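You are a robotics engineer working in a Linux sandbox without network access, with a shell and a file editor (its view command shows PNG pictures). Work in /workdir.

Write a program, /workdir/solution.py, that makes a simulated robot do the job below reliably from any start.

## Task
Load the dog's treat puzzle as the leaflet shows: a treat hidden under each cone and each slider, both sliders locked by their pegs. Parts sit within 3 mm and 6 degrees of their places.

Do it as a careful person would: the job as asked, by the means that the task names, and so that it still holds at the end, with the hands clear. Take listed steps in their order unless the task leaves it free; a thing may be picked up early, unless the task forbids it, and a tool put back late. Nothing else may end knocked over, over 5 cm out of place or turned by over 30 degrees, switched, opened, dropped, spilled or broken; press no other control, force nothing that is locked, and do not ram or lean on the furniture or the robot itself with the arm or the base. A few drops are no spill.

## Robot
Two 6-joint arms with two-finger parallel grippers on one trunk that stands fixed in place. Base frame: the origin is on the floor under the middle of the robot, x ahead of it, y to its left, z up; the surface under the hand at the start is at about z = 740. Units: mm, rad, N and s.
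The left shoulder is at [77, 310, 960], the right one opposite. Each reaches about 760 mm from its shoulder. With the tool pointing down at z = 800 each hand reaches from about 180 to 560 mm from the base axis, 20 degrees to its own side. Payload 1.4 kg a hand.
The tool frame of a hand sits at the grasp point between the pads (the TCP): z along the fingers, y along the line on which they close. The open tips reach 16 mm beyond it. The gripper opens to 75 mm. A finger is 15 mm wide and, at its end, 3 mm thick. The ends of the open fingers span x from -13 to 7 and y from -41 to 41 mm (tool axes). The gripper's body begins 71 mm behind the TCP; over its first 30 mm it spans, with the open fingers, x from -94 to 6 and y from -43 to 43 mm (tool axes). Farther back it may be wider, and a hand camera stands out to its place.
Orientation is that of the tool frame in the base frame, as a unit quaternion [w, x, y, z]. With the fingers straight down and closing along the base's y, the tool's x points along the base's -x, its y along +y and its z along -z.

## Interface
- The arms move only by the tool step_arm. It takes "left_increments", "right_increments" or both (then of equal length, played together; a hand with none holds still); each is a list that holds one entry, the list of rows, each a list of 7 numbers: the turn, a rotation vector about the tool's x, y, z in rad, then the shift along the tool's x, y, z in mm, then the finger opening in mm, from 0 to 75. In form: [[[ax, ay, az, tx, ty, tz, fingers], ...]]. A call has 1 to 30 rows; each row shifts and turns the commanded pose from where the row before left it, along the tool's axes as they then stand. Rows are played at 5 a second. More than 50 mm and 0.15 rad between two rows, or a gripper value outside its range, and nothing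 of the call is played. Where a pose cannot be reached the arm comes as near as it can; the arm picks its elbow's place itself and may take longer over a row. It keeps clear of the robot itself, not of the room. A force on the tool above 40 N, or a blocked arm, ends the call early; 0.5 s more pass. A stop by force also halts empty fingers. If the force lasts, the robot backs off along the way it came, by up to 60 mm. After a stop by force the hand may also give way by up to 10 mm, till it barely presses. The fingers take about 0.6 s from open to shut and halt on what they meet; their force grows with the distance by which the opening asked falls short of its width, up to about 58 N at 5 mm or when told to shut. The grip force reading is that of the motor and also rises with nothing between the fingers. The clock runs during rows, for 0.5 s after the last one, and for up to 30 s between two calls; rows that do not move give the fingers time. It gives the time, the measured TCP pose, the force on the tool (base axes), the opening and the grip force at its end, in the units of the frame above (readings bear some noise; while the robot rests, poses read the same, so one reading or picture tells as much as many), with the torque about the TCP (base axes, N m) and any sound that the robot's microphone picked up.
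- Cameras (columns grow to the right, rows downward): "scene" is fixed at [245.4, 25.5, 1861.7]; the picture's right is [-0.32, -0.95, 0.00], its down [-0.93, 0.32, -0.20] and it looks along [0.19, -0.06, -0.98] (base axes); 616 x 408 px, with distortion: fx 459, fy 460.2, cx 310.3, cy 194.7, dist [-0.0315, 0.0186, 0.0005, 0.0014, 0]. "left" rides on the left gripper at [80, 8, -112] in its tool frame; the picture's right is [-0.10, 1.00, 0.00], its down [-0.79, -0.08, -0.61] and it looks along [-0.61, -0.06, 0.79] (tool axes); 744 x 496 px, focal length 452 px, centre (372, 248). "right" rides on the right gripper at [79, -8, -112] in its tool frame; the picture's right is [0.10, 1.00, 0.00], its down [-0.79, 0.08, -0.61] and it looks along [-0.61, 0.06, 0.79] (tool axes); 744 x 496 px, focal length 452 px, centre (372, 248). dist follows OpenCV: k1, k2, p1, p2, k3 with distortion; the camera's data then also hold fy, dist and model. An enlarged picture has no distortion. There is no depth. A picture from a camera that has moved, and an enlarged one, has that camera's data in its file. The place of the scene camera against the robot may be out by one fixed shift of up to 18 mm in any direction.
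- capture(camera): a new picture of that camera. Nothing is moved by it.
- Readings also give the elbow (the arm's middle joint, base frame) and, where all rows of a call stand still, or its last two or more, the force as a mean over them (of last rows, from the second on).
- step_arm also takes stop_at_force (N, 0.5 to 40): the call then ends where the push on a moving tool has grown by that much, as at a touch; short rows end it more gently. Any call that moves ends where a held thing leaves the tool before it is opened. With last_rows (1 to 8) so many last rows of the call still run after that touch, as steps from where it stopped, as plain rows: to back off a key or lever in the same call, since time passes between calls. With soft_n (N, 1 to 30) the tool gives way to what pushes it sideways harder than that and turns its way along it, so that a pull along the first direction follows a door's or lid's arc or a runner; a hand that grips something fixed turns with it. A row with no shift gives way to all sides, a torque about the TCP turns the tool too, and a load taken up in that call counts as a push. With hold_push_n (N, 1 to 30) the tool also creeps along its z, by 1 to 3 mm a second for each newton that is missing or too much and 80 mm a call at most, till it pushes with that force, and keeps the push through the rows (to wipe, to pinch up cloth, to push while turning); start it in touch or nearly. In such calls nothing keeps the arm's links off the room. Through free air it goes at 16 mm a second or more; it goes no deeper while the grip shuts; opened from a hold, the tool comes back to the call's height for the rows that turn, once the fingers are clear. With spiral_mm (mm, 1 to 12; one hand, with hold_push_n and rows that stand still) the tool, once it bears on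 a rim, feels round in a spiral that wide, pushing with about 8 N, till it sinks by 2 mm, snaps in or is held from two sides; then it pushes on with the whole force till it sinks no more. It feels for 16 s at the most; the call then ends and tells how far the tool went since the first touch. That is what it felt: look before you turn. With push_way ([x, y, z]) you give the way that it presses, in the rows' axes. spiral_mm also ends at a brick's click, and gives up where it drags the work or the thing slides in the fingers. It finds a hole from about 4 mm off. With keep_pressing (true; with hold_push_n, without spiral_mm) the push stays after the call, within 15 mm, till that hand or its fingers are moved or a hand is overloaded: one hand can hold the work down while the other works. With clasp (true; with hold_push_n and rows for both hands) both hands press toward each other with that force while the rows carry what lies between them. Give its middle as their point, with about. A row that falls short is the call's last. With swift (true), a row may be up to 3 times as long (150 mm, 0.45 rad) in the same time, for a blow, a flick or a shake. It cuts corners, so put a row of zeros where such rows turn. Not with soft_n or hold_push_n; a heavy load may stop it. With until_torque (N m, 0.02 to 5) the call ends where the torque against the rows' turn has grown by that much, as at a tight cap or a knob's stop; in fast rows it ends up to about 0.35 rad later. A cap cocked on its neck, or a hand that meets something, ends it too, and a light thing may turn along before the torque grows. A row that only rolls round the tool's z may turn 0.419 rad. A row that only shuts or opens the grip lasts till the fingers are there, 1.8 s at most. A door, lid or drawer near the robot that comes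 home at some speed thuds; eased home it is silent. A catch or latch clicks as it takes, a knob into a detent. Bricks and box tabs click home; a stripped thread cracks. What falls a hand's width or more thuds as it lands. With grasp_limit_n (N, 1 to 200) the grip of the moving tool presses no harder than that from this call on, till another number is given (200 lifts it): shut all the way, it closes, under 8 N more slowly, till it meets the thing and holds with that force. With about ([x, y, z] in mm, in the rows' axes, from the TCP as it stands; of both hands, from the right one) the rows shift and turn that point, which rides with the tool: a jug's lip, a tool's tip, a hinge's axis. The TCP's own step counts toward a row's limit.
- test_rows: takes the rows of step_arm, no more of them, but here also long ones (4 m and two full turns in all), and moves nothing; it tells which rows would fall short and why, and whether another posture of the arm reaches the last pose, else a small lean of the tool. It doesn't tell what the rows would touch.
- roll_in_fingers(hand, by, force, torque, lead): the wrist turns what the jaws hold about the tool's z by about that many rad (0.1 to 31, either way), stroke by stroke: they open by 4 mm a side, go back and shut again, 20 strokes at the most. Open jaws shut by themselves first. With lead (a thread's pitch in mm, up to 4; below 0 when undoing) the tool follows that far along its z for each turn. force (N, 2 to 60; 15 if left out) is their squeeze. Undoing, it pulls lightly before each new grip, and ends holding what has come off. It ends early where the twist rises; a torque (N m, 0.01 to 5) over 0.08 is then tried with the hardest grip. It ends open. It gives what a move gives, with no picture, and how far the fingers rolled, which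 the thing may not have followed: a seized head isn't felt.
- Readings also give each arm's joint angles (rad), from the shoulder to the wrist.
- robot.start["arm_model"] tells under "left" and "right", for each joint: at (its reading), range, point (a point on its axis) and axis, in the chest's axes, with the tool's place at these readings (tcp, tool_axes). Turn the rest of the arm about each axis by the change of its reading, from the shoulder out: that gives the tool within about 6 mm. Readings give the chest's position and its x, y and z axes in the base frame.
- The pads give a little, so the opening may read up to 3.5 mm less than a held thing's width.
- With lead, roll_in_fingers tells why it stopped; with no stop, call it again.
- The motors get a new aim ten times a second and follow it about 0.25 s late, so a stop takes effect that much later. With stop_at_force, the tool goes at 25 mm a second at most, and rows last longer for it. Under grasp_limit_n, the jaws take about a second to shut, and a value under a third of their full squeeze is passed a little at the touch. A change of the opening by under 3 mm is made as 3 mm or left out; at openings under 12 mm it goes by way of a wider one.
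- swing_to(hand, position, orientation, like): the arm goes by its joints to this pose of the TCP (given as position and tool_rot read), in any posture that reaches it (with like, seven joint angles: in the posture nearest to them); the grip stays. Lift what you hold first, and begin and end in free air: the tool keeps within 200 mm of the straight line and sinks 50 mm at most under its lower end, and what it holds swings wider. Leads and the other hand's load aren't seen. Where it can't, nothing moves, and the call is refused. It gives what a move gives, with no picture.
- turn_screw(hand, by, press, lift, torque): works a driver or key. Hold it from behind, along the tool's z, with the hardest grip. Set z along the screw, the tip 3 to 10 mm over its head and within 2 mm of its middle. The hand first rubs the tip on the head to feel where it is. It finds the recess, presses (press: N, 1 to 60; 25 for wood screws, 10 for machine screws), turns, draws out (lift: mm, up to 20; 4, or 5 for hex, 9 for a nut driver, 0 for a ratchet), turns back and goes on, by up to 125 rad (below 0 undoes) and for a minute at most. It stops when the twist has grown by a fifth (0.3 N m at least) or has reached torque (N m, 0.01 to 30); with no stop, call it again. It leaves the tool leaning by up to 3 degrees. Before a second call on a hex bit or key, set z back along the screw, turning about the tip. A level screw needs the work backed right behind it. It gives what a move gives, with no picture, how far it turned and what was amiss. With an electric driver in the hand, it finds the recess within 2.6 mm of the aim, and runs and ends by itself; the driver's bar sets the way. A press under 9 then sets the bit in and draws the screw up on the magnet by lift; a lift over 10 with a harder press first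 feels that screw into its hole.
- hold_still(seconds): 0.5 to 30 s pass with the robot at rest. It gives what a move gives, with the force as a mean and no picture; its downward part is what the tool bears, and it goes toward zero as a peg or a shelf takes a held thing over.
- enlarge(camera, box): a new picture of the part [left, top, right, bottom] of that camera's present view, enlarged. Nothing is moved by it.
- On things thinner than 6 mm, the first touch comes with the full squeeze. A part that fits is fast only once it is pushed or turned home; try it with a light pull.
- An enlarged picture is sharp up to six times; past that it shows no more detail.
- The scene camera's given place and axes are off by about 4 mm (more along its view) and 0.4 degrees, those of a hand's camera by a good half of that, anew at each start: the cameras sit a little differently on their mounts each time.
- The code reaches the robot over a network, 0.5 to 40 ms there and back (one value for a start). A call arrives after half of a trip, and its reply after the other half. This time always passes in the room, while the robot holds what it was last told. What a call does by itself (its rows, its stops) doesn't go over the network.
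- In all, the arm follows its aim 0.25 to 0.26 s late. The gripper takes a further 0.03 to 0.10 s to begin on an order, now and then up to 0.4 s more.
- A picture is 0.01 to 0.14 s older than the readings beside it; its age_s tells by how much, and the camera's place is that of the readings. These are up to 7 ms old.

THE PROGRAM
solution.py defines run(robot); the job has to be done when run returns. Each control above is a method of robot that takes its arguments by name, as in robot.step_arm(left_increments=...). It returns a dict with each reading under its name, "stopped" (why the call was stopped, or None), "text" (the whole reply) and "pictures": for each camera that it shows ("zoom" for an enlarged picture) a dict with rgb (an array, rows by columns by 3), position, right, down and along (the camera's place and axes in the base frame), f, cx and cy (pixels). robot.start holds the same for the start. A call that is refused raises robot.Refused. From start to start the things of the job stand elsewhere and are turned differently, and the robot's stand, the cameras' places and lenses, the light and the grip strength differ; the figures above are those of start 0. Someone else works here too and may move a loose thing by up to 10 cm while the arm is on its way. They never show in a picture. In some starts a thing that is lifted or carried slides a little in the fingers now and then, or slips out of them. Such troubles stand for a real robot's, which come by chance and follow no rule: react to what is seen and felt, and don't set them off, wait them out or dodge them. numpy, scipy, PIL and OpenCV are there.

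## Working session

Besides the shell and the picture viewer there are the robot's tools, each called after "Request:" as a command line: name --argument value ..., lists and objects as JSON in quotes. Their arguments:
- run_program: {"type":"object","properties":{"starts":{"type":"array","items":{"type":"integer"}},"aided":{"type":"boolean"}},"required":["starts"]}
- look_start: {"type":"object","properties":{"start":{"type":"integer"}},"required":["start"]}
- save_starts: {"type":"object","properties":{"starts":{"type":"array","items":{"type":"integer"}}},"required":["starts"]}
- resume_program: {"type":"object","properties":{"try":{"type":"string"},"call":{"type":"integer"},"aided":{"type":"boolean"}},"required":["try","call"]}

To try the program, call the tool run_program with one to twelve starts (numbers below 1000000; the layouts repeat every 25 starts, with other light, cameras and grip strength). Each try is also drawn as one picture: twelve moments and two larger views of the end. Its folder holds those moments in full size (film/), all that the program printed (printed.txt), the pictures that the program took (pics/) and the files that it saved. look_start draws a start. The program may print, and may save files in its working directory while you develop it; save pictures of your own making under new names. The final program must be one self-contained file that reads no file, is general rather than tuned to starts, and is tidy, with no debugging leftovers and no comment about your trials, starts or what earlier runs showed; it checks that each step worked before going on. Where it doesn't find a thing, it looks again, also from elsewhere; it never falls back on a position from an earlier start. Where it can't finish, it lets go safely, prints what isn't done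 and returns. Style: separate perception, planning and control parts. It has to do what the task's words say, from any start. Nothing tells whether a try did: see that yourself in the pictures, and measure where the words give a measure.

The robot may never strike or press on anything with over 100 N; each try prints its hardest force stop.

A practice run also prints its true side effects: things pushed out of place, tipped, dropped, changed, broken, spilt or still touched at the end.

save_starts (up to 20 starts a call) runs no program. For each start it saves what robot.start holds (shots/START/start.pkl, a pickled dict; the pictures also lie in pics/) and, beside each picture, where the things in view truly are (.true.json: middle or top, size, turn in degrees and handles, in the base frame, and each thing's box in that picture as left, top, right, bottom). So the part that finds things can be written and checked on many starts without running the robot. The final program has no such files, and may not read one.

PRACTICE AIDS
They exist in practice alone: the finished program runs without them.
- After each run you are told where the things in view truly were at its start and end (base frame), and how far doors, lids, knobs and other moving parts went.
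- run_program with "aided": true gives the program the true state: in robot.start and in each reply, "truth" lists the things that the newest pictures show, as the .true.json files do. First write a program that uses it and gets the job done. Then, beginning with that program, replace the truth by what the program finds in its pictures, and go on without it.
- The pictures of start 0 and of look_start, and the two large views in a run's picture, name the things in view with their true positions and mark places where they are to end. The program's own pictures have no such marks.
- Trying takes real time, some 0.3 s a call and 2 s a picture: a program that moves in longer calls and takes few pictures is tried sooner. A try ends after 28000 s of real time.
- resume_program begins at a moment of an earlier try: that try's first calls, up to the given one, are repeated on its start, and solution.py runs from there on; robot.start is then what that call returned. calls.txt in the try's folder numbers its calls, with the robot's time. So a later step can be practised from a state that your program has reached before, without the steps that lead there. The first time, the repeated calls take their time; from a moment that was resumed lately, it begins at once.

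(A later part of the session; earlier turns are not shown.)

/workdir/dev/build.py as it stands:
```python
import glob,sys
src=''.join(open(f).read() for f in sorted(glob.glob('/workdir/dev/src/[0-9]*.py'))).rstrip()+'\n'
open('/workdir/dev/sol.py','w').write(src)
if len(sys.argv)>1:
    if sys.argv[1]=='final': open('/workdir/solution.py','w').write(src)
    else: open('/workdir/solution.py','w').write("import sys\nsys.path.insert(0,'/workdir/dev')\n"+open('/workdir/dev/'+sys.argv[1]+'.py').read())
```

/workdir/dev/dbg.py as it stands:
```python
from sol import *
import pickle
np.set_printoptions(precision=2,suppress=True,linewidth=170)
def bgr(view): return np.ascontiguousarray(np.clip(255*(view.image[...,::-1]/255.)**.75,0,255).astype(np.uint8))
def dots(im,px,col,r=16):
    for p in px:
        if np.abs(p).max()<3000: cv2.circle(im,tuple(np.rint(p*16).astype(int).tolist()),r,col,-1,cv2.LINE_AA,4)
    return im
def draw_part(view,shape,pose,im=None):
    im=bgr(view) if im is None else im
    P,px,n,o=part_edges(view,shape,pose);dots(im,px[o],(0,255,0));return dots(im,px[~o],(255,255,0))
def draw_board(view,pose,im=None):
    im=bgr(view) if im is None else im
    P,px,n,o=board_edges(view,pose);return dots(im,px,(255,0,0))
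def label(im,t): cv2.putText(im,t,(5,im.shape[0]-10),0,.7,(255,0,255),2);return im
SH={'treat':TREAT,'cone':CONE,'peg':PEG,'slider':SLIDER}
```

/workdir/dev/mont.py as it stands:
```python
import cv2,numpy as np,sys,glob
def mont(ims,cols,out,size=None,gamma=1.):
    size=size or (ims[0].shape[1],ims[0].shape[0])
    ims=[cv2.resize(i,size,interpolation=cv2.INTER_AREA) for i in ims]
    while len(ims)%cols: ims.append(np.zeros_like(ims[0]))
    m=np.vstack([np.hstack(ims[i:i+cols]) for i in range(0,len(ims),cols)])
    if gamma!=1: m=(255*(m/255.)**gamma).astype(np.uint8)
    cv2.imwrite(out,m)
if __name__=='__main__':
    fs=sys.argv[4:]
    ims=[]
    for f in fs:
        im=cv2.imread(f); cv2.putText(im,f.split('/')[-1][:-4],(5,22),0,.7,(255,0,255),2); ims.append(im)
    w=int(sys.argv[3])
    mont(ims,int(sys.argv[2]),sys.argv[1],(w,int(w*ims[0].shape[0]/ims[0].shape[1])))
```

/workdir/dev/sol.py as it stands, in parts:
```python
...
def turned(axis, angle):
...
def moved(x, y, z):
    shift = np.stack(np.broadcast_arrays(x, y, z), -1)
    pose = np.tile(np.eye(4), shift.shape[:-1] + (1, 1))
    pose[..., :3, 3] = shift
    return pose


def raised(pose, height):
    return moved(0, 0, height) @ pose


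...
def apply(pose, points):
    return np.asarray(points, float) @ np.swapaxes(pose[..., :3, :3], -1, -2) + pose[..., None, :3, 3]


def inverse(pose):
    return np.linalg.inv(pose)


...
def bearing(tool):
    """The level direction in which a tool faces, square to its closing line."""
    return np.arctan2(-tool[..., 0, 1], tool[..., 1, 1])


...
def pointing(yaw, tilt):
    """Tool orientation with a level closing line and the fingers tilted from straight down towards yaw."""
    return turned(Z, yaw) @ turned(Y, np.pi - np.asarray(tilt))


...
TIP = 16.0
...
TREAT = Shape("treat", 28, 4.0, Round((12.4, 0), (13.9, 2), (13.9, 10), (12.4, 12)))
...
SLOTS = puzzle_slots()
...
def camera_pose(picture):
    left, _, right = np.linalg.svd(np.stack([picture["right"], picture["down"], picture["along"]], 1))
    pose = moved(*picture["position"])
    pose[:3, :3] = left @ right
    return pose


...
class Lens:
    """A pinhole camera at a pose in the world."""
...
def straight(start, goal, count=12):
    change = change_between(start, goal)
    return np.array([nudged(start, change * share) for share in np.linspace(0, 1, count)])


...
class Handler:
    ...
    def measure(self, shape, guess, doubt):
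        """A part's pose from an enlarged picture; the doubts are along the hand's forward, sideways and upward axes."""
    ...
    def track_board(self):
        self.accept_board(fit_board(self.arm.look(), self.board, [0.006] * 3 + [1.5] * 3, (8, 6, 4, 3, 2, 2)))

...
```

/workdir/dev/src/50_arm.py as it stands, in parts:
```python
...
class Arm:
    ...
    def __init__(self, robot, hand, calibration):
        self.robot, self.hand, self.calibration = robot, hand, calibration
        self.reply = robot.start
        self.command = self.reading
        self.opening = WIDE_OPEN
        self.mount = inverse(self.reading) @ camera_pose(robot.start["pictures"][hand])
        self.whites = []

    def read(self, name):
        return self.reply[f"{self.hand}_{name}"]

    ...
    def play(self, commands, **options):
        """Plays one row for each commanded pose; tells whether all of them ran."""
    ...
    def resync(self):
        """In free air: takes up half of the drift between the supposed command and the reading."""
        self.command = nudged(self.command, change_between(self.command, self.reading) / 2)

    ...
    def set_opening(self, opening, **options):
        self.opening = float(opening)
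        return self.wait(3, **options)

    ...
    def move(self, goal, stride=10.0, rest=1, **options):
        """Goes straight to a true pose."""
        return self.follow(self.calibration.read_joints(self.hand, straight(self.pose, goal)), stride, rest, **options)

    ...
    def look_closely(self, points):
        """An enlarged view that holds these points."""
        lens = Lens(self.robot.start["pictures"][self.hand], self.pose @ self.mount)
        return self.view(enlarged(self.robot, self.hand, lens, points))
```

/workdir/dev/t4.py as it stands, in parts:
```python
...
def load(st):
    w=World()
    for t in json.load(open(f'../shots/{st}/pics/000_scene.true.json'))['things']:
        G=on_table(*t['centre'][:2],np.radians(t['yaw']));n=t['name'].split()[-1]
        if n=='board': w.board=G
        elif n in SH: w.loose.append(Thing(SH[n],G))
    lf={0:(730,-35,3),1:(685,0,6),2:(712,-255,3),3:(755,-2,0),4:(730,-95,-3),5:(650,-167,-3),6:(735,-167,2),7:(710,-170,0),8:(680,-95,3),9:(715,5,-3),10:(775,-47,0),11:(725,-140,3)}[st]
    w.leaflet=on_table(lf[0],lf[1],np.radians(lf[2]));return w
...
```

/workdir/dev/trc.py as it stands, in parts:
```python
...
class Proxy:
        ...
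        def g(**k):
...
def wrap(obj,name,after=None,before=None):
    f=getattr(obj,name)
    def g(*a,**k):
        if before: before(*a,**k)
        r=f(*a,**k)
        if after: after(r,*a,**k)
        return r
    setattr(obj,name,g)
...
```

```bash
cd /workdir/runs/018_start0 && head -11 printed.txt; awk '/RELEASE/{f=1} f' log.txt | cut -c1-170 | head -30; cd d; python3 ../../../dev/mont.py /tmp/m.png 4 480 $(ls *treat.jpg | sed -n '14,17p;42,45p;70,73p')
```

```text
0.25 1.5 want [-2.9 -0.5] tip [0.1 0.1 0.5] [ 0.1 -0.9 -0.1] got [-0.4  0. ] [ 0. -0.] off 0.3
0.25 1.5 want [-1.2 -2.4] tip [1.5 0.8 0. ] [ 0.2 -2.   0.2] got [-0.3  0.2] [-0.2  0.1] off 0.1
0.25 1.5 want [2.6 1.3] tip [-0.1  0.2  0.2] [0.1 0.5 0.1] got [0.2 0. ] [ 0.4 -0.1] off 0.3
0.25 1.5 want [ 0.  -2.6] tip [-0.9  0.3  0.2] [ 0.2 -1.2 -0.1] got [-0.2  0. ] [ 0.  -0.1] off 0.4
0.25 3 want [-1.7  2.6] tip [ 0.1 -0.5 -0.4] [-0.3  0.6  0.2] got [-0.3  0.1] [-0.  0.] off 0.4
0.25 3 want [1.3 2.5] tip [ 0.4 -0.1 -0.7] [0.3 0.9 0.8] got [-0.   0.1] [ 0.2 -0. ] off 0.5
0.25 3 want [0.7 2.8] tip [ 0.3  0.5 -0.7] [-0.1  1.8  0.2] got [-0.1  0.2] [-0.   0.1] off 0.5
0.25 3 want [-0.5  3. ] tip [ 0.2 -0.3  0.6] [-0.1  1.6 -0.2] got [-0.2  0.2] [-0.1  0. ] off 0.4
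0.25 5 want [-0.4  2.9] tip [ 0.4  0.4 -0.4] [-0.2  2.2 -0.2] got [-0.1  0.1] [ 0.3 -0. ] off 0.7
0.25 5 want [ 1.1 -2. ] tip [ 0.2 -0.  -0.7] [-0.1 -1.  -0.1] got [-0.1  0.1] [0. 0.] off 0.7
0.25 5 want [ 1.9 -1. ] tip [ 0.2  1.3 -0.9] [ 0.6 -0.6  0.4] got [-0.   0.1] [ 0.2 -0. ] off 0.8
[63] RELEASE
[64]   step r n=3 t=92  F=[0. 0. 0.] w=32.5 g=0.1 lag [-0.36 -0.18 -0.73] q [18. 46. 85. 48.  9. 80.]
[65]   step r n=8 t=95  F=[ 0.1 -0.2 -0.5] w=32.5 g=0.0 lag [-0.84  0.36 -2.66] q [18. 44. 83. 52.  9. 80.]
[66]  fit board 305/308 [ 0.06  0.03  0.12 -0.36  0.97  0.4 ] sd [0.09 0.04 0.04 0.08 0.09 0.14]
[67]  fit treat 61/79 [-0.23  0.08  0.   -0.95 -0.6  -0.14] at [ 466.66 -143.65  749.72]
[67]   free treat on board [49.01 50.47  8.16] axis [-0.11 -0.22] yaw 100.0
[68]   step r n=27 t=101  F=[ 0.4  0.6 -0.7] w=32.5 g=0.0 lag [ 2.16  1.37 -0.81] q [-90.   8.  92.  81.  -1.  -1.]
[72] SURVEY board [507.8  -87.13] -172.7 [('t', 399, 94), ('t', 503, 240), ('t', 371, -385), ('t', 437, -356), ('s', 629, 82), ('s', 694, -271), ('p', 593, 205), ('p', 56
[72] TRANSFER ('left', 'treat', array([503.05, 239.82, 740.  ]), 'tilt', 15, 'treat under cone 3', np.float64(0.73))
[72] PICK
[74]   step l n=1 t=110  F=[-1.7  0.9  0.5] w=47.9 g=0.1 lag [-1.13 -2.81 -0.8 ] q [-8. 45. 80. 50. 15. 75.]
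[75]  slide [-4.77 -1.63  1.49] 0.93
[76]  fit treat 70/119 [ 0.03  0.24  0.    0.31 -0.97 -1.61] at [498.6  237.22 739.89]
[77]   step l n=9 t=113  F=[-1.5  0.7  0.9] w=47.9 g=0.0 lag [ 0.07  0.54 -0.14] q [-8. 48. 83. 45. 15. 75.]
[78]  fit treat 69/119 [ 0.08 -0.06 -0.01 -0.18 -0.48 -0.42] at [498.42 236.74 739.46]
[79]   step l n=8 t=115  F=[-1.2  0.6  0.3] w=47.9 g=0.1 lag [-0.16 -1.18  0.97] q [-9. 50. 83. 41. 15. 74.]
[80]  fit treat 75/122 [ 0.17 -0.08 -0.02 -0.35  0.19 -0.02] at [498.07 236.93 739.44]
[81]   step l n=4 t=116  F=[0.3 0.3 0.9] w=47.9 g=0.1 lag [-0.09 -1.11  0.09] q [-9. 50. 84. 41. 15. 74.]
[82]  fit treat 68/121 [ 0.12 -0.07 -0.01  0.18  0.22 -0.04] at [498.26 237.16 739.4 ]
[83]   step l n=3 t=119 {'grasp_limit_n': 3} F=[-0.5 -0.1 -0.5] w=26.6 g=3.9 lag [ 0.21 -0.51 -0.71] q [-9. 50. 84. 41. 15. 74.]
[84]   step l n=7 t=121  F=[ 2.2  0.  -1. ] w=26.6 g=4.1 lag [-0.71 -1.12 -1.3 ] q [-9. 47. 83. 45. 15. 74.]
[85]  fit treat 36/80 [-0.26 -0.1  -0.    0.09  0.25 -0.17] at [497.56 236.31 762.96]
[85]   held [ 3.06  0.13 20.25] ax [-0.26  0.   -0.97] 
[85] PLACE
[86]   step l n=23 t=127  F=[-0.5  0.8  0.1] w=26.6 g=4.7 lag [-1.52  0.22 -0.28] q [-46.  53.  58.  54.   3.  10.]
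[87]  fit board 392/401 [-0.28 -0.17  0.14  0.59 -1.29 -0.62] sd [0.05 0.04 0.04 0.07 0.08 0.07]
[88]  fit treat 40/79 [-0.04  0.04 -0.    0.05 -0.05 -0.08] at [405.66 -49.49 824.64]
[88]   held [ 3.02  0.14 20.34] ax [-0.26  0.   -0.97] on board [ 96.21 -51.73  84.22] axis [-0.37 -0.05] yaw -160.2
[88] ALIGN
[89]   step l n=12 t=130  F=[-0.9  0.7 -0.3] w=26.6 g=3.7 lag [-0.69  0.03 -0.92] q [-46.  56.  63.  46.   2.  10.]
```

View /tmp/m.png

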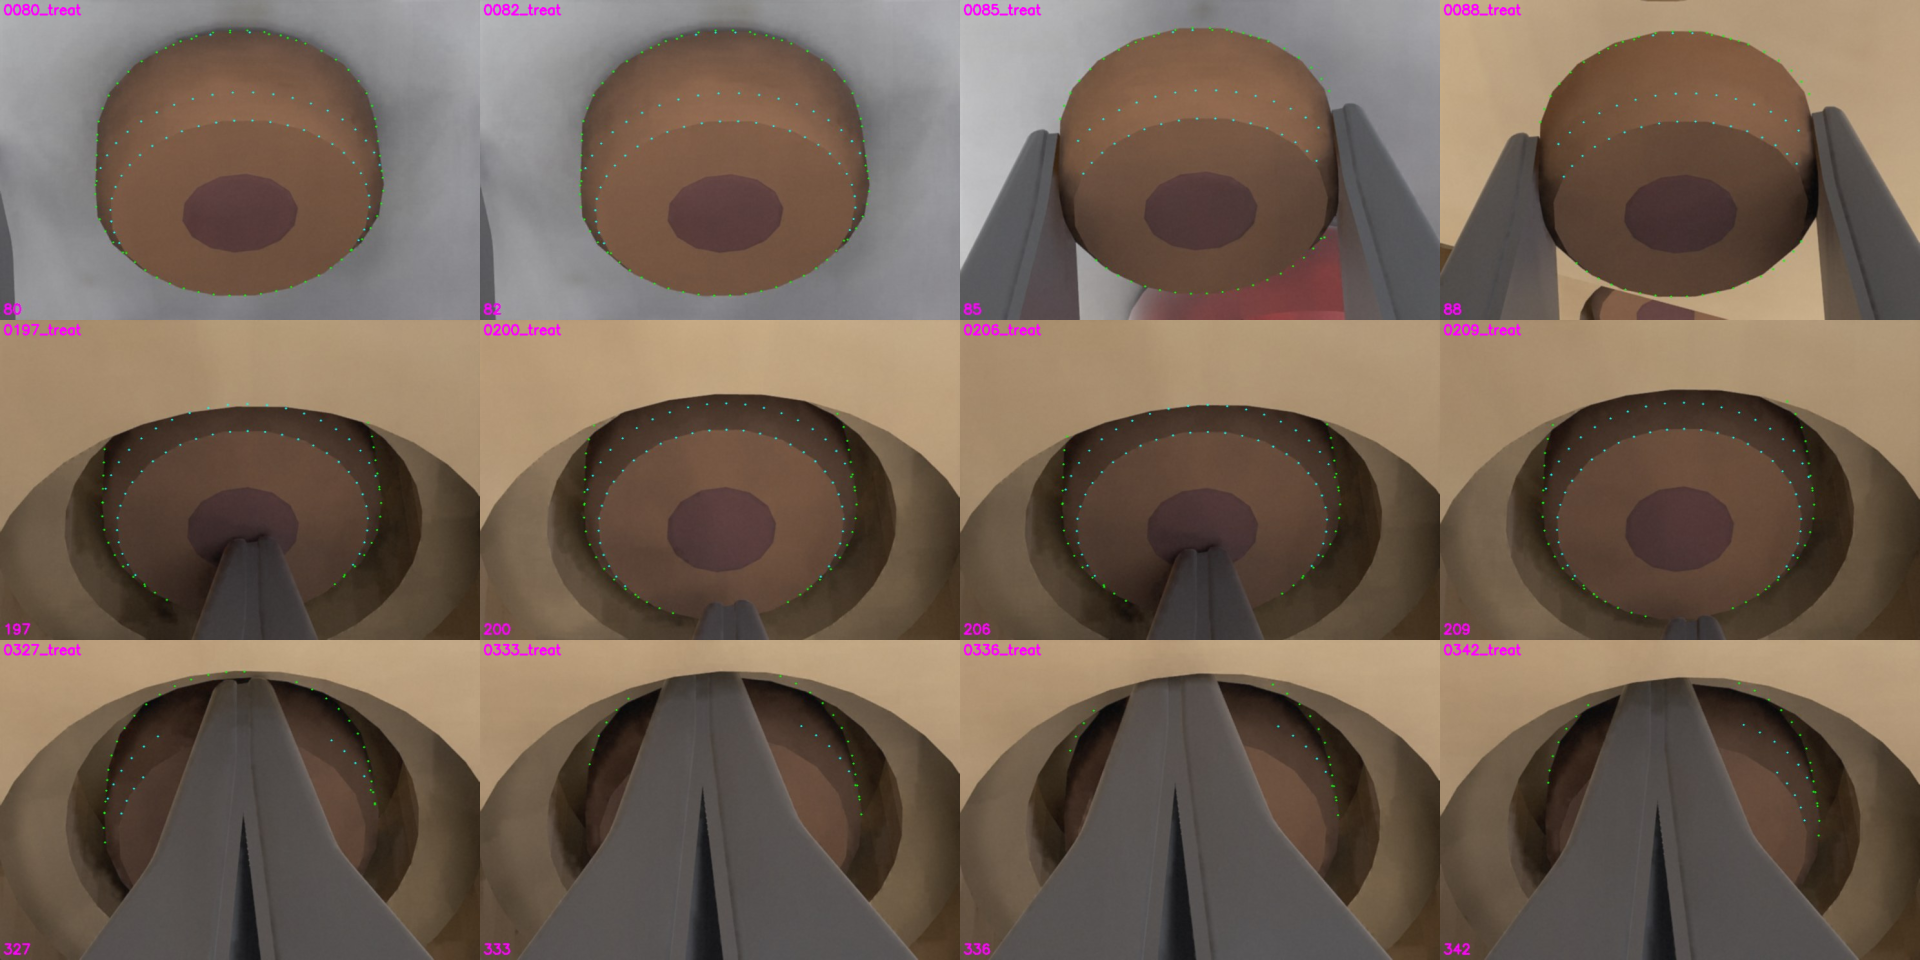

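```bash
cd /workdir/dev && python3 - <<'EOF'
s=open('src/50_arm.py').read()
s=s.replace('''self.mount = inverse(self.reading) @ camera_pose(robot.start["pictures"][hand])''','''self.picture = robot.start["pictures"][hand]
        self.mount = inverse(self.reading) @ camera_pose(self.picture)''')
s=s.replace('''Lens(self.robot.start["pictures"][self.hand], self.pose @ self.mount)''','''Lens(self.picture, self.pose @ self.mount)''')
open('src/50_arm.py','w').write(s)
s=open('trc.py').read()
s+='''
JOB=[None]
wrap(Job,'__init__',lambda r,s,*a:JOB.__setitem__(0,s))
class Pk(pickle.Pickler):
    def persistent_id(s,o):
        if isinstance(o,Proxy): return ('robot',0)
        if isinstance(o,Slot): return ('slot',o.name)
        if isinstance(o,Shape): return ('shape',o.name)
        if isinstance(o,np.ndarray) and o.ndim==3 and o.dtype==np.uint8: return ('img',o.shape)
def snap(tag,*extra):
    os.makedirs('state',exist_ok=True);Pk(open(f'state/{N[0]:04d}_{tag}.pkl','wb')).dump((JOB[0],extra))
def restore(robot,path):
    class U(pickle.Unpickler):
        def persistent_load(s,p): return robot if p[0]=='robot' else np.zeros(p[1],np.uint8) if p[0]=='img' else SH[p[1]] if p[0]=='shape' else [x for x in SLOTS if x.name==p[1]][0]
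    job,extra=U(open(path,'rb')).load();JOB[0]=job;N[0]=int(os.path.basename(path)[:4]);return job,extra
wrap(Job,'step',before=lambda s:snap('step'))
wrap(Handler,'place',before=lambda s,slot:snap('place',s,slot),after=lambda r,s,slot:snap('placed',s,slot))
'''
open('trc.py','w').write(s)
EOF
cat > e5.py <<'EOF'
from trc import *
class Done(Exception): pass
def exp(_,H,slot):
    a=H.arm
    a.set_opening(0,grasp_limit_n=20)
    yaw=bearing(a.pose);F=turned(Z,yaw)[:3,:3]
    def see(g):
        H.track_board();p=H.measure(TREAT,H.board@moved(*g[:2],8.3),[.01,.01,.01,2,2,.3]);return (inverse(H.board)@p)[:3,3]
    p=see(slot.home[:3,3]);rng=np.random.default_rng(0)
    for tl in (.2,.45):
      for press in (2,4):
        for d in ((1,0),(-1,0),(0,1),(0,-1)):
          try:
            R=F.T@H.board[:3,:3]
            def tool(q,z): return moved(*apply(H.board,[(q[0],q[1],20.3+z)])[0])@pointing(yaw,tl)@moved(-5.5,0,-TIP)
            q=p-R.T@np.r_[d,0]*3
            a.move(tool(q,5),stride=5,rest=2);a.resync();H.track_board();p0=p
            def tip(): return F.T@(apply(a.pose,[(5.5,0,TIP)])[0]-apply(H.board,[(p0[0],p0[1],20.3)])[0])
            a.move(tool(q,-press),stride=1.5,rest=1);t0=tip();o=[]
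            for k in range(4):
                cm=a.command;a.play(list(straight(cm,moved(*F@np.r_[d,0]*2.5)@cm,4)[1:]));p=see(p);o.append(f'{(tip()-t0)[:2].round(1)}>{(R@(p-p0))[:2].round(1)}')
                if (R@(p-p0))[:2]@d>2.5: break
            cm=a.command;a.play(list(straight(cm,raised(a.reading,8),6)[1:]));p=see(p)
            print(tl,press,d,'z',t0[2].round(1),*o,'end',(R@(p-p0))[:2].round(1),'off',(R@(p-slot.home[:3,3]))[:2].round(1))
          except Setback as e: print(tl,press,e)
    a.move(raised(a.pose,60));raise Done
wrap(Handler,'place',exp)
def run(robot):
    try: sol.run(Proxy(robot))
    except Done: pass
EOF
python3 build.py e5
```

```text
(no output)
```

Request:
run_program --starts '[0]'

```text
start 0: the program ran to its end; ended at 221 s after 256 calls; force stops 0; side effects: none; picture: runs/019_start0/film.png
truly, at the start (base frame, mm): puzzle board middle [509.0, -101.0, 756.0], turned -173.0 degrees; round dog treat middle [400.0, 80.0, 746.0], turned 7.0 degrees; round dog treat middle [316.0, 102.0, 746.0], turned 156.0 degrees; round dog treat middle [504.0, 226.0, 746.0], turned 102.0 degrees; round dog treat middle [436.0, -370.0, 746.0], turned 73.0 degrees; round dog treat middle [370.0, -400.0, 746.0], turned 121.0 degrees; puzzle cone middle [495.0, 86.0, 764.0], turned 66.0 degrees; puzzle cone middle [522.0, 163.0, 764.0], turned -75.0 degrees; puzzle cone middle [530.0, -473.0, 764.0], turned 51.0 degrees; puzzle slider middle [630.0, 67.0, 756.0], turned -99.0 degrees; locking peg middle [594.0, 189.0, 765.0], turned -15.0 degrees; puzzle slider middle [694.0, -287.0, 756.0], turned -8.0 degrees; locking peg middle [569.0, -272.0, 765.0], turned -97.0 degrees
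truly, at the end (base frame, mm): puzzle board middle [509.0, -101.0, 756.0], turned -173.0 degrees; round dog treat middle [400.0, 80.0, 746.0], turned 7.0 degrees; round dog treat middle [316.0, 102.0, 746.0], turned 156.0 degrees; round dog treat middle [504.0, 226.0, 746.0], turned 102.0 degrees; round dog treat middle [436.0, -370.0, 746.0], turned 73.0 degrees; round dog treat middle [468.0, -156.0, 754.0], turned -151.0 degrees; puzzle cone middle [495.0, 86.0, 764.0], turned 66.0 degrees; puzzle cone middle [522.0, 163.0, 764.0], turned -75.0 degrees; puzzle cone middle [530.0, -473.0, 764.0], turned 51.0 degrees; puzzle slider middle [630.0, 67.0, 756.0], turned -99.0 degrees; locking peg middle [594.0, 189.0, 765.0], turned -15.0 degrees; puzzle slider middle [694.0, -287.0, 756.0], turned -8.0 degrees; locking peg middle [569.0, -272.0, 765.0], turned -97.0 degrees; puzzle leaflet middle [824.0, -30.0, 873.0], turned -86.0 degrees
0.2 2 (1, 0) z 0.5 [ 0.5 -0.4]>[0.6 0.1] [ 0.6 -0.5]>[0.4 0.1] [ 0.7 -0.5]>[0.3 0.1] [ 1.1 -0.5]>[-0.  0.] end [ 0.1 -0.1] off [0.9 0.5]
0.2 2 the board is not where it should be
0.2 2 the board is not where it should be
0.2 2 the board is not where it should be
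0.2 4 (1, 0) z 0.3 [-0.7 -0.7]>[-0.2 -0.1] [-0.6 -0.8]>[ 0.4 -0. ] [-0.5 -0.8]>[ 0.1 -0.1] [-0.3 -0.9]>[-0.2 -0.2] end [-0.5 -0.2] off [0.1 0.3]
0.2 4 (-1, 0) z 0.1 [-1.9 -1.4]>[ 0.1 -0.1] [-1.9 -1.4]>[ 1.  -0.2] [-2.  -1.4]>[-0.  -0.1] [-2.1 -1.4]>[-0. -0.] end [0.  0.4] off [0.1 0.7]
0.2 4 (0, 1) z 0.7 [-0.3 -0.8]>[-0.1 -0.5] [-0.4 -0.7]>[ 0.7 -0.3] [-0.4 -0.6]>[ 0.1 -0.5] [-0.5 -0.4]>[-0.  -0.5] end [ 0.3 -0.5] off [0.4 0.2]
0.2 4 (0, -1) z -0.3 [-0.2 -0.8]>[-0.4 -0. ] [-0.1 -0.9]>[-0.5 -0. ] [-0.2 -1.1]>[-0.2  0. ] [-0.2 -1.3]>[ 0.1 -0.1] end [-0.3 -0.2] off [0.1 0. ]
0.45 2 the treat is not where it should be
0.45 2 the treat is not where it should be
0.45 2 the treat is not where it should be
0.45 2 (0, -1) z 0.6 [1. 0.]>[ 0. -0.] [ 1.2 -0.7]>[0.2 0.1] [ 1.2 -2.5]>[1.2 0.4] [ 1.6 -3.7]>[1.2 0.3] end [ 0.4 -0.3] off [ 0.2 -0.4]
0.45 4 the treat is not where it should be
0.45 4 the treat is not where it should be
0.45 4 the treat is not where it should be
0.45 4 the treat is not where it should be
```

```bash
cd /workdir/runs/019_start0 && awk '/RELEASE/{f=1} f' log.txt | grep -v "fit treat" | cut -c1-150 | head -90
```

```text
[53] RELEASE
[54]   step r n=3 t=83  F=[-0.3  0.3  3.5] w=32.5 g=0.0 lag [0.94 0.6  0.72] q [ 20.  46.  85.  45. -11. -67.]
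[55]   step r n=8 t=85  F=[ 2.2  0.4 -0.3] w=32.5 g=0.1 lag [-0.6  -0.24 -1.14] q [ 20.  44.  84.  49. -11. -67.]
[56]  fit board 315/320 [-0.01 -0.13  0.13  0.37  0.77  1.37] sd [0.07 0.04 0.03 0.05 0.1  0.07]
[57]   free treat on board [48.46 49.35  7.82] axis [ 0.27 -0.35] yaw -100.0
[58]   step r n=3 t=88 {'grasp_limit_n': 20} F=[-0.7  0.1  0.4] w=0.0 g=0.1 lag [-0.9  -0.64 -0.84] q [ 20.  44.  84.  49. -11. -67.]
[59]  fit board 354/360 [-0.1   0.07  0.01 -0.09 -0.38 -1.17] sd [0.06 0.04 0.03 0.04 0.09 0.07]
[60]   free treat on board [48.37 49.13  8.21] axis [ 0.13 -0.06] yaw -0.0
[61]   step r n=9 t=91  F=[ 0.8 -0.3  0.7] w=0.0 g=0.0 lag [-0.94 -0.03  0.27] q [ 20.  45.  87.  44. -11. -67.]
[62]  fit board 234/241 [ 0.13 -0.02  0.02 -0.89  1.08 -0.18] sd [0.08 0.05 0.04 0.05 0.11 0.09]
[63]   step r n=8 t=93  F=[-0.5 -0.2  6.3] w=0.0 g=0.0 lag [-1.35 -1.87  2.54] q [ 20.  46.  87.  43. -11. -67.]
[64]   step r n=3 t=94  F=[-2.4 -1.7  6.9] w=0.0 g=0.0 lag [-1.46 -3.27  2.34] q [ 21.  46.  87.  44. -11. -67.]
[65]  fit board 217/221 [-0.04  0.22  0.1  -0.68  0.59 -0.89] sd [0.09 0.05 0.05 0.06 0.12 0.09]
[66]   free treat on board [48.42 48.51  8.38] axis [-0.19 -0.09] yaw -0.0
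[67]   step r n=3 t=96  F=[-1.9 -2.7  6.8] w=0.0 g=0.0 lag [-1.36 -5.27  2.24] q [ 21.  46.  86.  44. -11. -67.]
[68]  fit board 219/219 [ 0.09 -0.06  0.02  0.19  0.33  0.1 ] sd [0.09 0.05 0.04 0.05 0.12 0.09]
[69]   free treat on board [48.37 48.74  8.23] axis [-0.06  0.03] yaw -0.0
[70]   step r n=3 t=97  F=[ 1.8 -1.2  6. ] w=0.0 g=0.0 lag [-1.47 -7.37  2.44] q [ 21.  46.  86.  44. -10. -66.]
[71]  fit board 215/220 [ 0.02 -0.04 -0.    0.02  0.2   0.29] sd [0.09 0.05 0.04 0.05 0.12 0.09]
[72]   free treat on board [48.43 48.86  8.34] axis [ 0.04 -0.14] yaw 0.0
[73]   step r n=3 t=99  F=[ 0.6 -2.6  6.3] w=0.0 g=0.0 lag [-1.57 -8.76  2.44] q [ 21.  47.  86.  44. -10. -66.]
[74]  fit board 219/219 [ 0.09  0.14  0.01 -0.13  0.58 -0.01] sd [0.1  0.05 0.04 0.06 0.12 0.09]
[75]   free treat on board [48.42 49.15  8.35] axis [ 0.07 -0.03] yaw 0.0
[76]   step r n=5 t=101  F=[-1.6 -0.9 -0.7] w=0.0 g=0.0 lag [-0.6 -1.2 -2.8] q [ 21.  46.  85.  45. -10. -66.]
[77]  fit board 228/232 [-0.24 -0.12 -0.14  0.89 -2.34  0.8 ] sd [0.09 0.05 0.04 0.05 0.11 0.09]
[78]   free treat on board [48.3  49.06  8.34] axis [-0.12  0.22] yaw -0.0
[79]   step r n=5 t=102  F=[1.7 0.9 0. ] w=0.0 g=0.0 lag [-1.03 -3.19 -1.58] q [ 21.  46.  86.  44. -11. -66.]
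[80]  fit board 228/234 [ 0.09 -0.06 -0.2   0.33 -0.36 -0.05] sd [0.08 0.05 0.04 0.05 0.11 0.09]
[81]   step r n=7 t=104  F=[-0.2 -2.3  6.9] w=0.0 g=0.0 lag [-0.62 -2.06  3.23] q [ 21.  46.  86.  44. -11. -66.]
[82]   step r n=3 t=106  F=[-3.2 -1.6  6. ] w=0.0 g=0.1 lag [ 0.09 -1.16  2.53] q [ 21.  47.  86.  44. -11. -67.]
[83]  fit board 221/226 [ 0.04  0.17  0.42 -1.04  0.81 -0.96] sd [0.09 0.05 0.04 0.05 0.11 0.09]
[84]   free treat on board [48.46 49.14  8.44] axis [-0.15  0.11] yaw -0.0
[85]   step r n=3 t=107  F=[1.3 0.4 4.2] w=0.0 g=0.0 lag [ 0.69 -0.17  2.63] q [ 21.  46.  86.  44. -11. -67.]
[86]  fit board 217/222 [-0.04 -0.02 -0.4   0.82 -1.6   0.28] sd [0.09 0.05 0.04 0.05 0.11 0.09]
[87]   free treat on board [48.48 48.74  8.32] axis [-0.01  0.05] yaw -0.0
[88]   step r n=3 t=108  F=[2.  1.3 6.1] w=0.0 g=0.1 lag [1.   1.63 2.63] q [ 20.  46.  87.  43. -11. -67.]
[89]  fit board 221/225 [-0.01 -0.22 -0.06  0.25 -0.4   0.18] sd [0.09 0.05 0.04 0.05 0.11 0.09]
[90]   free treat on board [48.44 48.98  8.22] axis [-0.01 -0.01] yaw 0.0
[91]   step r n=3 t=110  F=[2.3 1.5 5.9] w=0.0 g=0.0 lag [1.5  3.13 2.53] q [ 20.  46.  87.  43. -12. -68.]
[92]  fit board 223/224 [-0.03  0.16  0.01  0.23 -0.6  -0.28] sd [0.09 0.04 0.05 0.05 0.11 0.09]
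[93]   free treat on board [48.42 49.35  8.41] axis [-0.09  0.15] yaw 0.0
[94]   step r n=5 t=112  F=[ 0.8  1.1 -0.8] w=0.0 g=0.1 lag [-0.8  1.  -1.5] q [ 20.  45.  86.  44. -12. -68.]
[95]  fit board 93/260 [-0.12 -0.04  0.15  0.45 -1.73  1.1 ] sd [0.17 0.07 0.09 0.09 0.18 0.2 ]
[95] SETBACK the board is not where it should be
[96]   step r n=4 t=113  F=[-1.8 -1.3  0.9] w=0.0 g=0.1 lag [-0.05  1.76 -0.6 ] q [ 20.  47.  85.  45. -12. -68.]
[97]  fit board 70/243 [ 0.1   0.22  0.08 -0.18 -0.23  0.45] sd [0.2  0.08 0.12 0.11 0.23 0.22]
[97] SETBACK the board is not where it should be
[98]   step r n=5 t=115  F=[ 1.4 -0.2  0.2] w=0.0 g=0.1 lag [-0.91 -0.28 -1.36] q [ 21.  46.  87.  44. -11. -67.]
[99]  fit board 69/232 [ 0.03  0.09  0.14  0.01 -0.64  1.01] sd [0.18 0.09 0.14 0.12 0.26 0.24]
[99] SETBACK the board is not where it should be
[100]   step r n=4 t=116  F=[-2.   0.5 -0.1] w=0.0 g=0.0 lag [0.26 0.38 1.17] q [ 20.  46.  86.  44. -11. -67.]
[101]  fit board 235/242 [-0.08 -0.16 -0.02  0.24  0.84  0.73] sd [0.08 0.05 0.04 0.05 0.1  0.09]
[102]   step r n=9 t=118  F=[-1.   0.1  5.7] w=0.0 g=0.0 lag [-0.37  0.18  4.33] q [ 20.  46.  86.  44. -11. -67.]
[103]   step r n=3 t=119  F=[-1.  -0.7  6.3] w=0.0 g=0.0 lag [-0.88 -1.22  4.23] q [ 21.  46.  86.  44. -11. -67.]
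[104]  fit board 223/224 [-0.06  0.18  0.42 -1.62  2.05 -1.06] sd [0.09 0.05 0.05 0.06 0.12 0.09]
[105]   free treat on board [48.35 49.51  8.31] axis [-0.11  0.03] yaw -0.0
[106]   step r n=3 t=121  F=[-1.6 -1.1  7.4] w=0.0 g=0.2 lag [-1.08 -2.81  4.03] q [ 21.  46.  86.  44. -11. -67.]
[107]  fit board 220/221 [ 0.15 -0.07 -0.06  0.01  0.74  0.08] sd [0.09 0.04 0.04 0.05 0.11 0.09]
[108]   free treat on board [48.32 49.01  8.39] axis [ 0.   -0.07] yaw 0.0
[109]   step r n=3 t=122  F=[-2.4 -2.5  7.4] w=0.0 g=0.1 lag [-1.19 -4.91  4.13] q [ 21.  47.  86.  44. -10. -66.]
[110]  fit board 220/221 [ 0.04  0.    0.01 -0.07  0.19  0.21] sd [0.09 0.05 0.04 0.05 0.11 0.09]
[111]   free treat on board [48.3  49.26  8.42] axis [ 0.1 -0. ] yaw 0.0
[112]   step r n=3 t=124  F=[-2.2 -2.3  5. ] w=0.0 g=0.0 lag [-1.1  -6.91  4.43] q [ 21.  47.  85.  45. -10. -66.]
[113]  fit board 218/223 [ 0.07 -0.02  0.03  0.06  0.25  0.29] sd [0.09 0.05 0.04 0.05 0.11 0.09]
[114]   free treat on board [48.28 49.62  8.32] axis [-0.14 -0.09] yaw -0.0
[115]   step r n=5 t=126  F=[ 1.3  0.5 -0.6] w=0.0 g=0.2 lag [ 0.5 -0.7 -0.8] q [ 21.  46.  85.  46. -10. -66.]
[116]  fit board 234/244 [-0.07 -0.08 -0.09  1.3  -1.19  1.48] sd [0.09 0.05 0.04 0.05 0.11 0.09]
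[117]   free treat on board [48.32 49.89  8.29] axis [ 0.03 -0.2 ] yaw 0.0
[118]   step r n=5 t=127  F=[0.  0.2 0.6] w=0.0 g=0.1 lag [ 0.85 -1.5   0.  ] q [ 21.  46.  85.  45. -11. -67.]
[119]  fit board 241/250 [-0.02  0.1  -0.14 -0.17 -1.23 -0.98] sd [0.08 0.05 0.04 0.05 0.1  0.08]
[120]   step r n=9 t=130  F=[ 0.7 -0.5  4.9] w=0.0 g=0.2 lag [ 1.46 -1.21  4.04] q [ 21.  47.  85.  44. -11. -66.]
[121]   step r n=3 t=131  F=[-0.1  1.2  6.9] w=0.0 g=0.1 lag [1.76 0.09 3.74] q [ 21.  47.  86.  43. -11. -67.]
[122]  fit board 224/229 [ 0.06  0.08  0.12 -1.18  0.91 -1.46] sd [0.09 0.04 0.04 0.05 0.11 0.09]
[123]   free treat on board [48.22 49.81  8.38] axis [0.02 0.13] yaw -0.0
[124]   step r n=3 t=132  F=[0.9 1.  5.5] w=0.0 g=0.0 lag [2.67 0.99 4.24] q [ 21.  46.  86.  43. -11. -67.]
[125]  fit board 220/227 [-0.03  0.02 -0.25  1.03 -1.66  0.62] sd [0.09 0.05 0.04 0.06 0.12 0.09]
[126]   free treat on board [48.   48.92  8.28] axis [ 0.19 -0.02] yaw 0.0
[127]   step r n=3 t=134  F=[1.1 1.4 7.1] w=0.0 g=0.1 lag [2.67 3.08 4.14] q [ 20.  46.  87.  42. -11. -67.]
[128]  fit board 218/223 [ 0.03 -0.04 -0.07  0.05 -0.27  0.02] sd [0.09 0.05 0.04 0.06 0.12 0.09]
[129]   free treat on board [48.22 49.96  8.32] axis [0.23 0.09] yaw -0.0
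[130]   step r n=3 t=135  F=[0.3 2.3 8.3] w=0.0 g=0.1 lag [2.88 4.88 3.84] q [ 20.  46.  87.  42. -12. -67.]
[131]  fit board 222/228 [-0.27 -0.03 -0.01  0.08 -0.58 -0.56] sd [0.09 0.04 0.04 0.06 0.12 0.09]
[132]   free treat on board [48.3  49.93  8.35] axis [-0.17  0.  ] yaw 0.0
[133]   step r n=5 t=137  F=[-1.1 -0.5 -0.9] w=0.0 g=0.0 lag [-0.4  0.2 -1. ] q [ 20.  45.  86.  44. -12. -67.]
[134]  fit board 145/253 [ 0.16 -0.03  0.17  0.54  1.55  2.01] sd [0.1  0.11 0.07 0.09 0.17 0.25]
[135]   free treat on board [48.66 49.81  8.23] axis [-0.05 -0.07] yaw 0.0
[136]   step r n=4 t=139  F=[-1.1 -1.2  0.2] w=0.0 g=0.1 lag [1.45 1.03 0.85] q [ 20.  46.  84.  45. -12. -67.]
[137]  fit board 248/252 [-0.08 -0.04  0.19 -0.99  1.58 -0.79] sd [0.08 0.04 0.04 0.05 0.11 0.08]
[138]   step r n=10 t=141  F=[ 1.  -0.3  7.1] w=0.0 g=0.1 lag [0.39 0.34 4.74] q [ 21.  47.  86.  43. -11. -67.]
[139]   step r n=3 t=142  F=[ 1.4 -0.4  7.9] w=0.0 g=0.1 lag [2.59 0.34 4.54] q [ 21.  46.  86.  43. -11. -67.]
```

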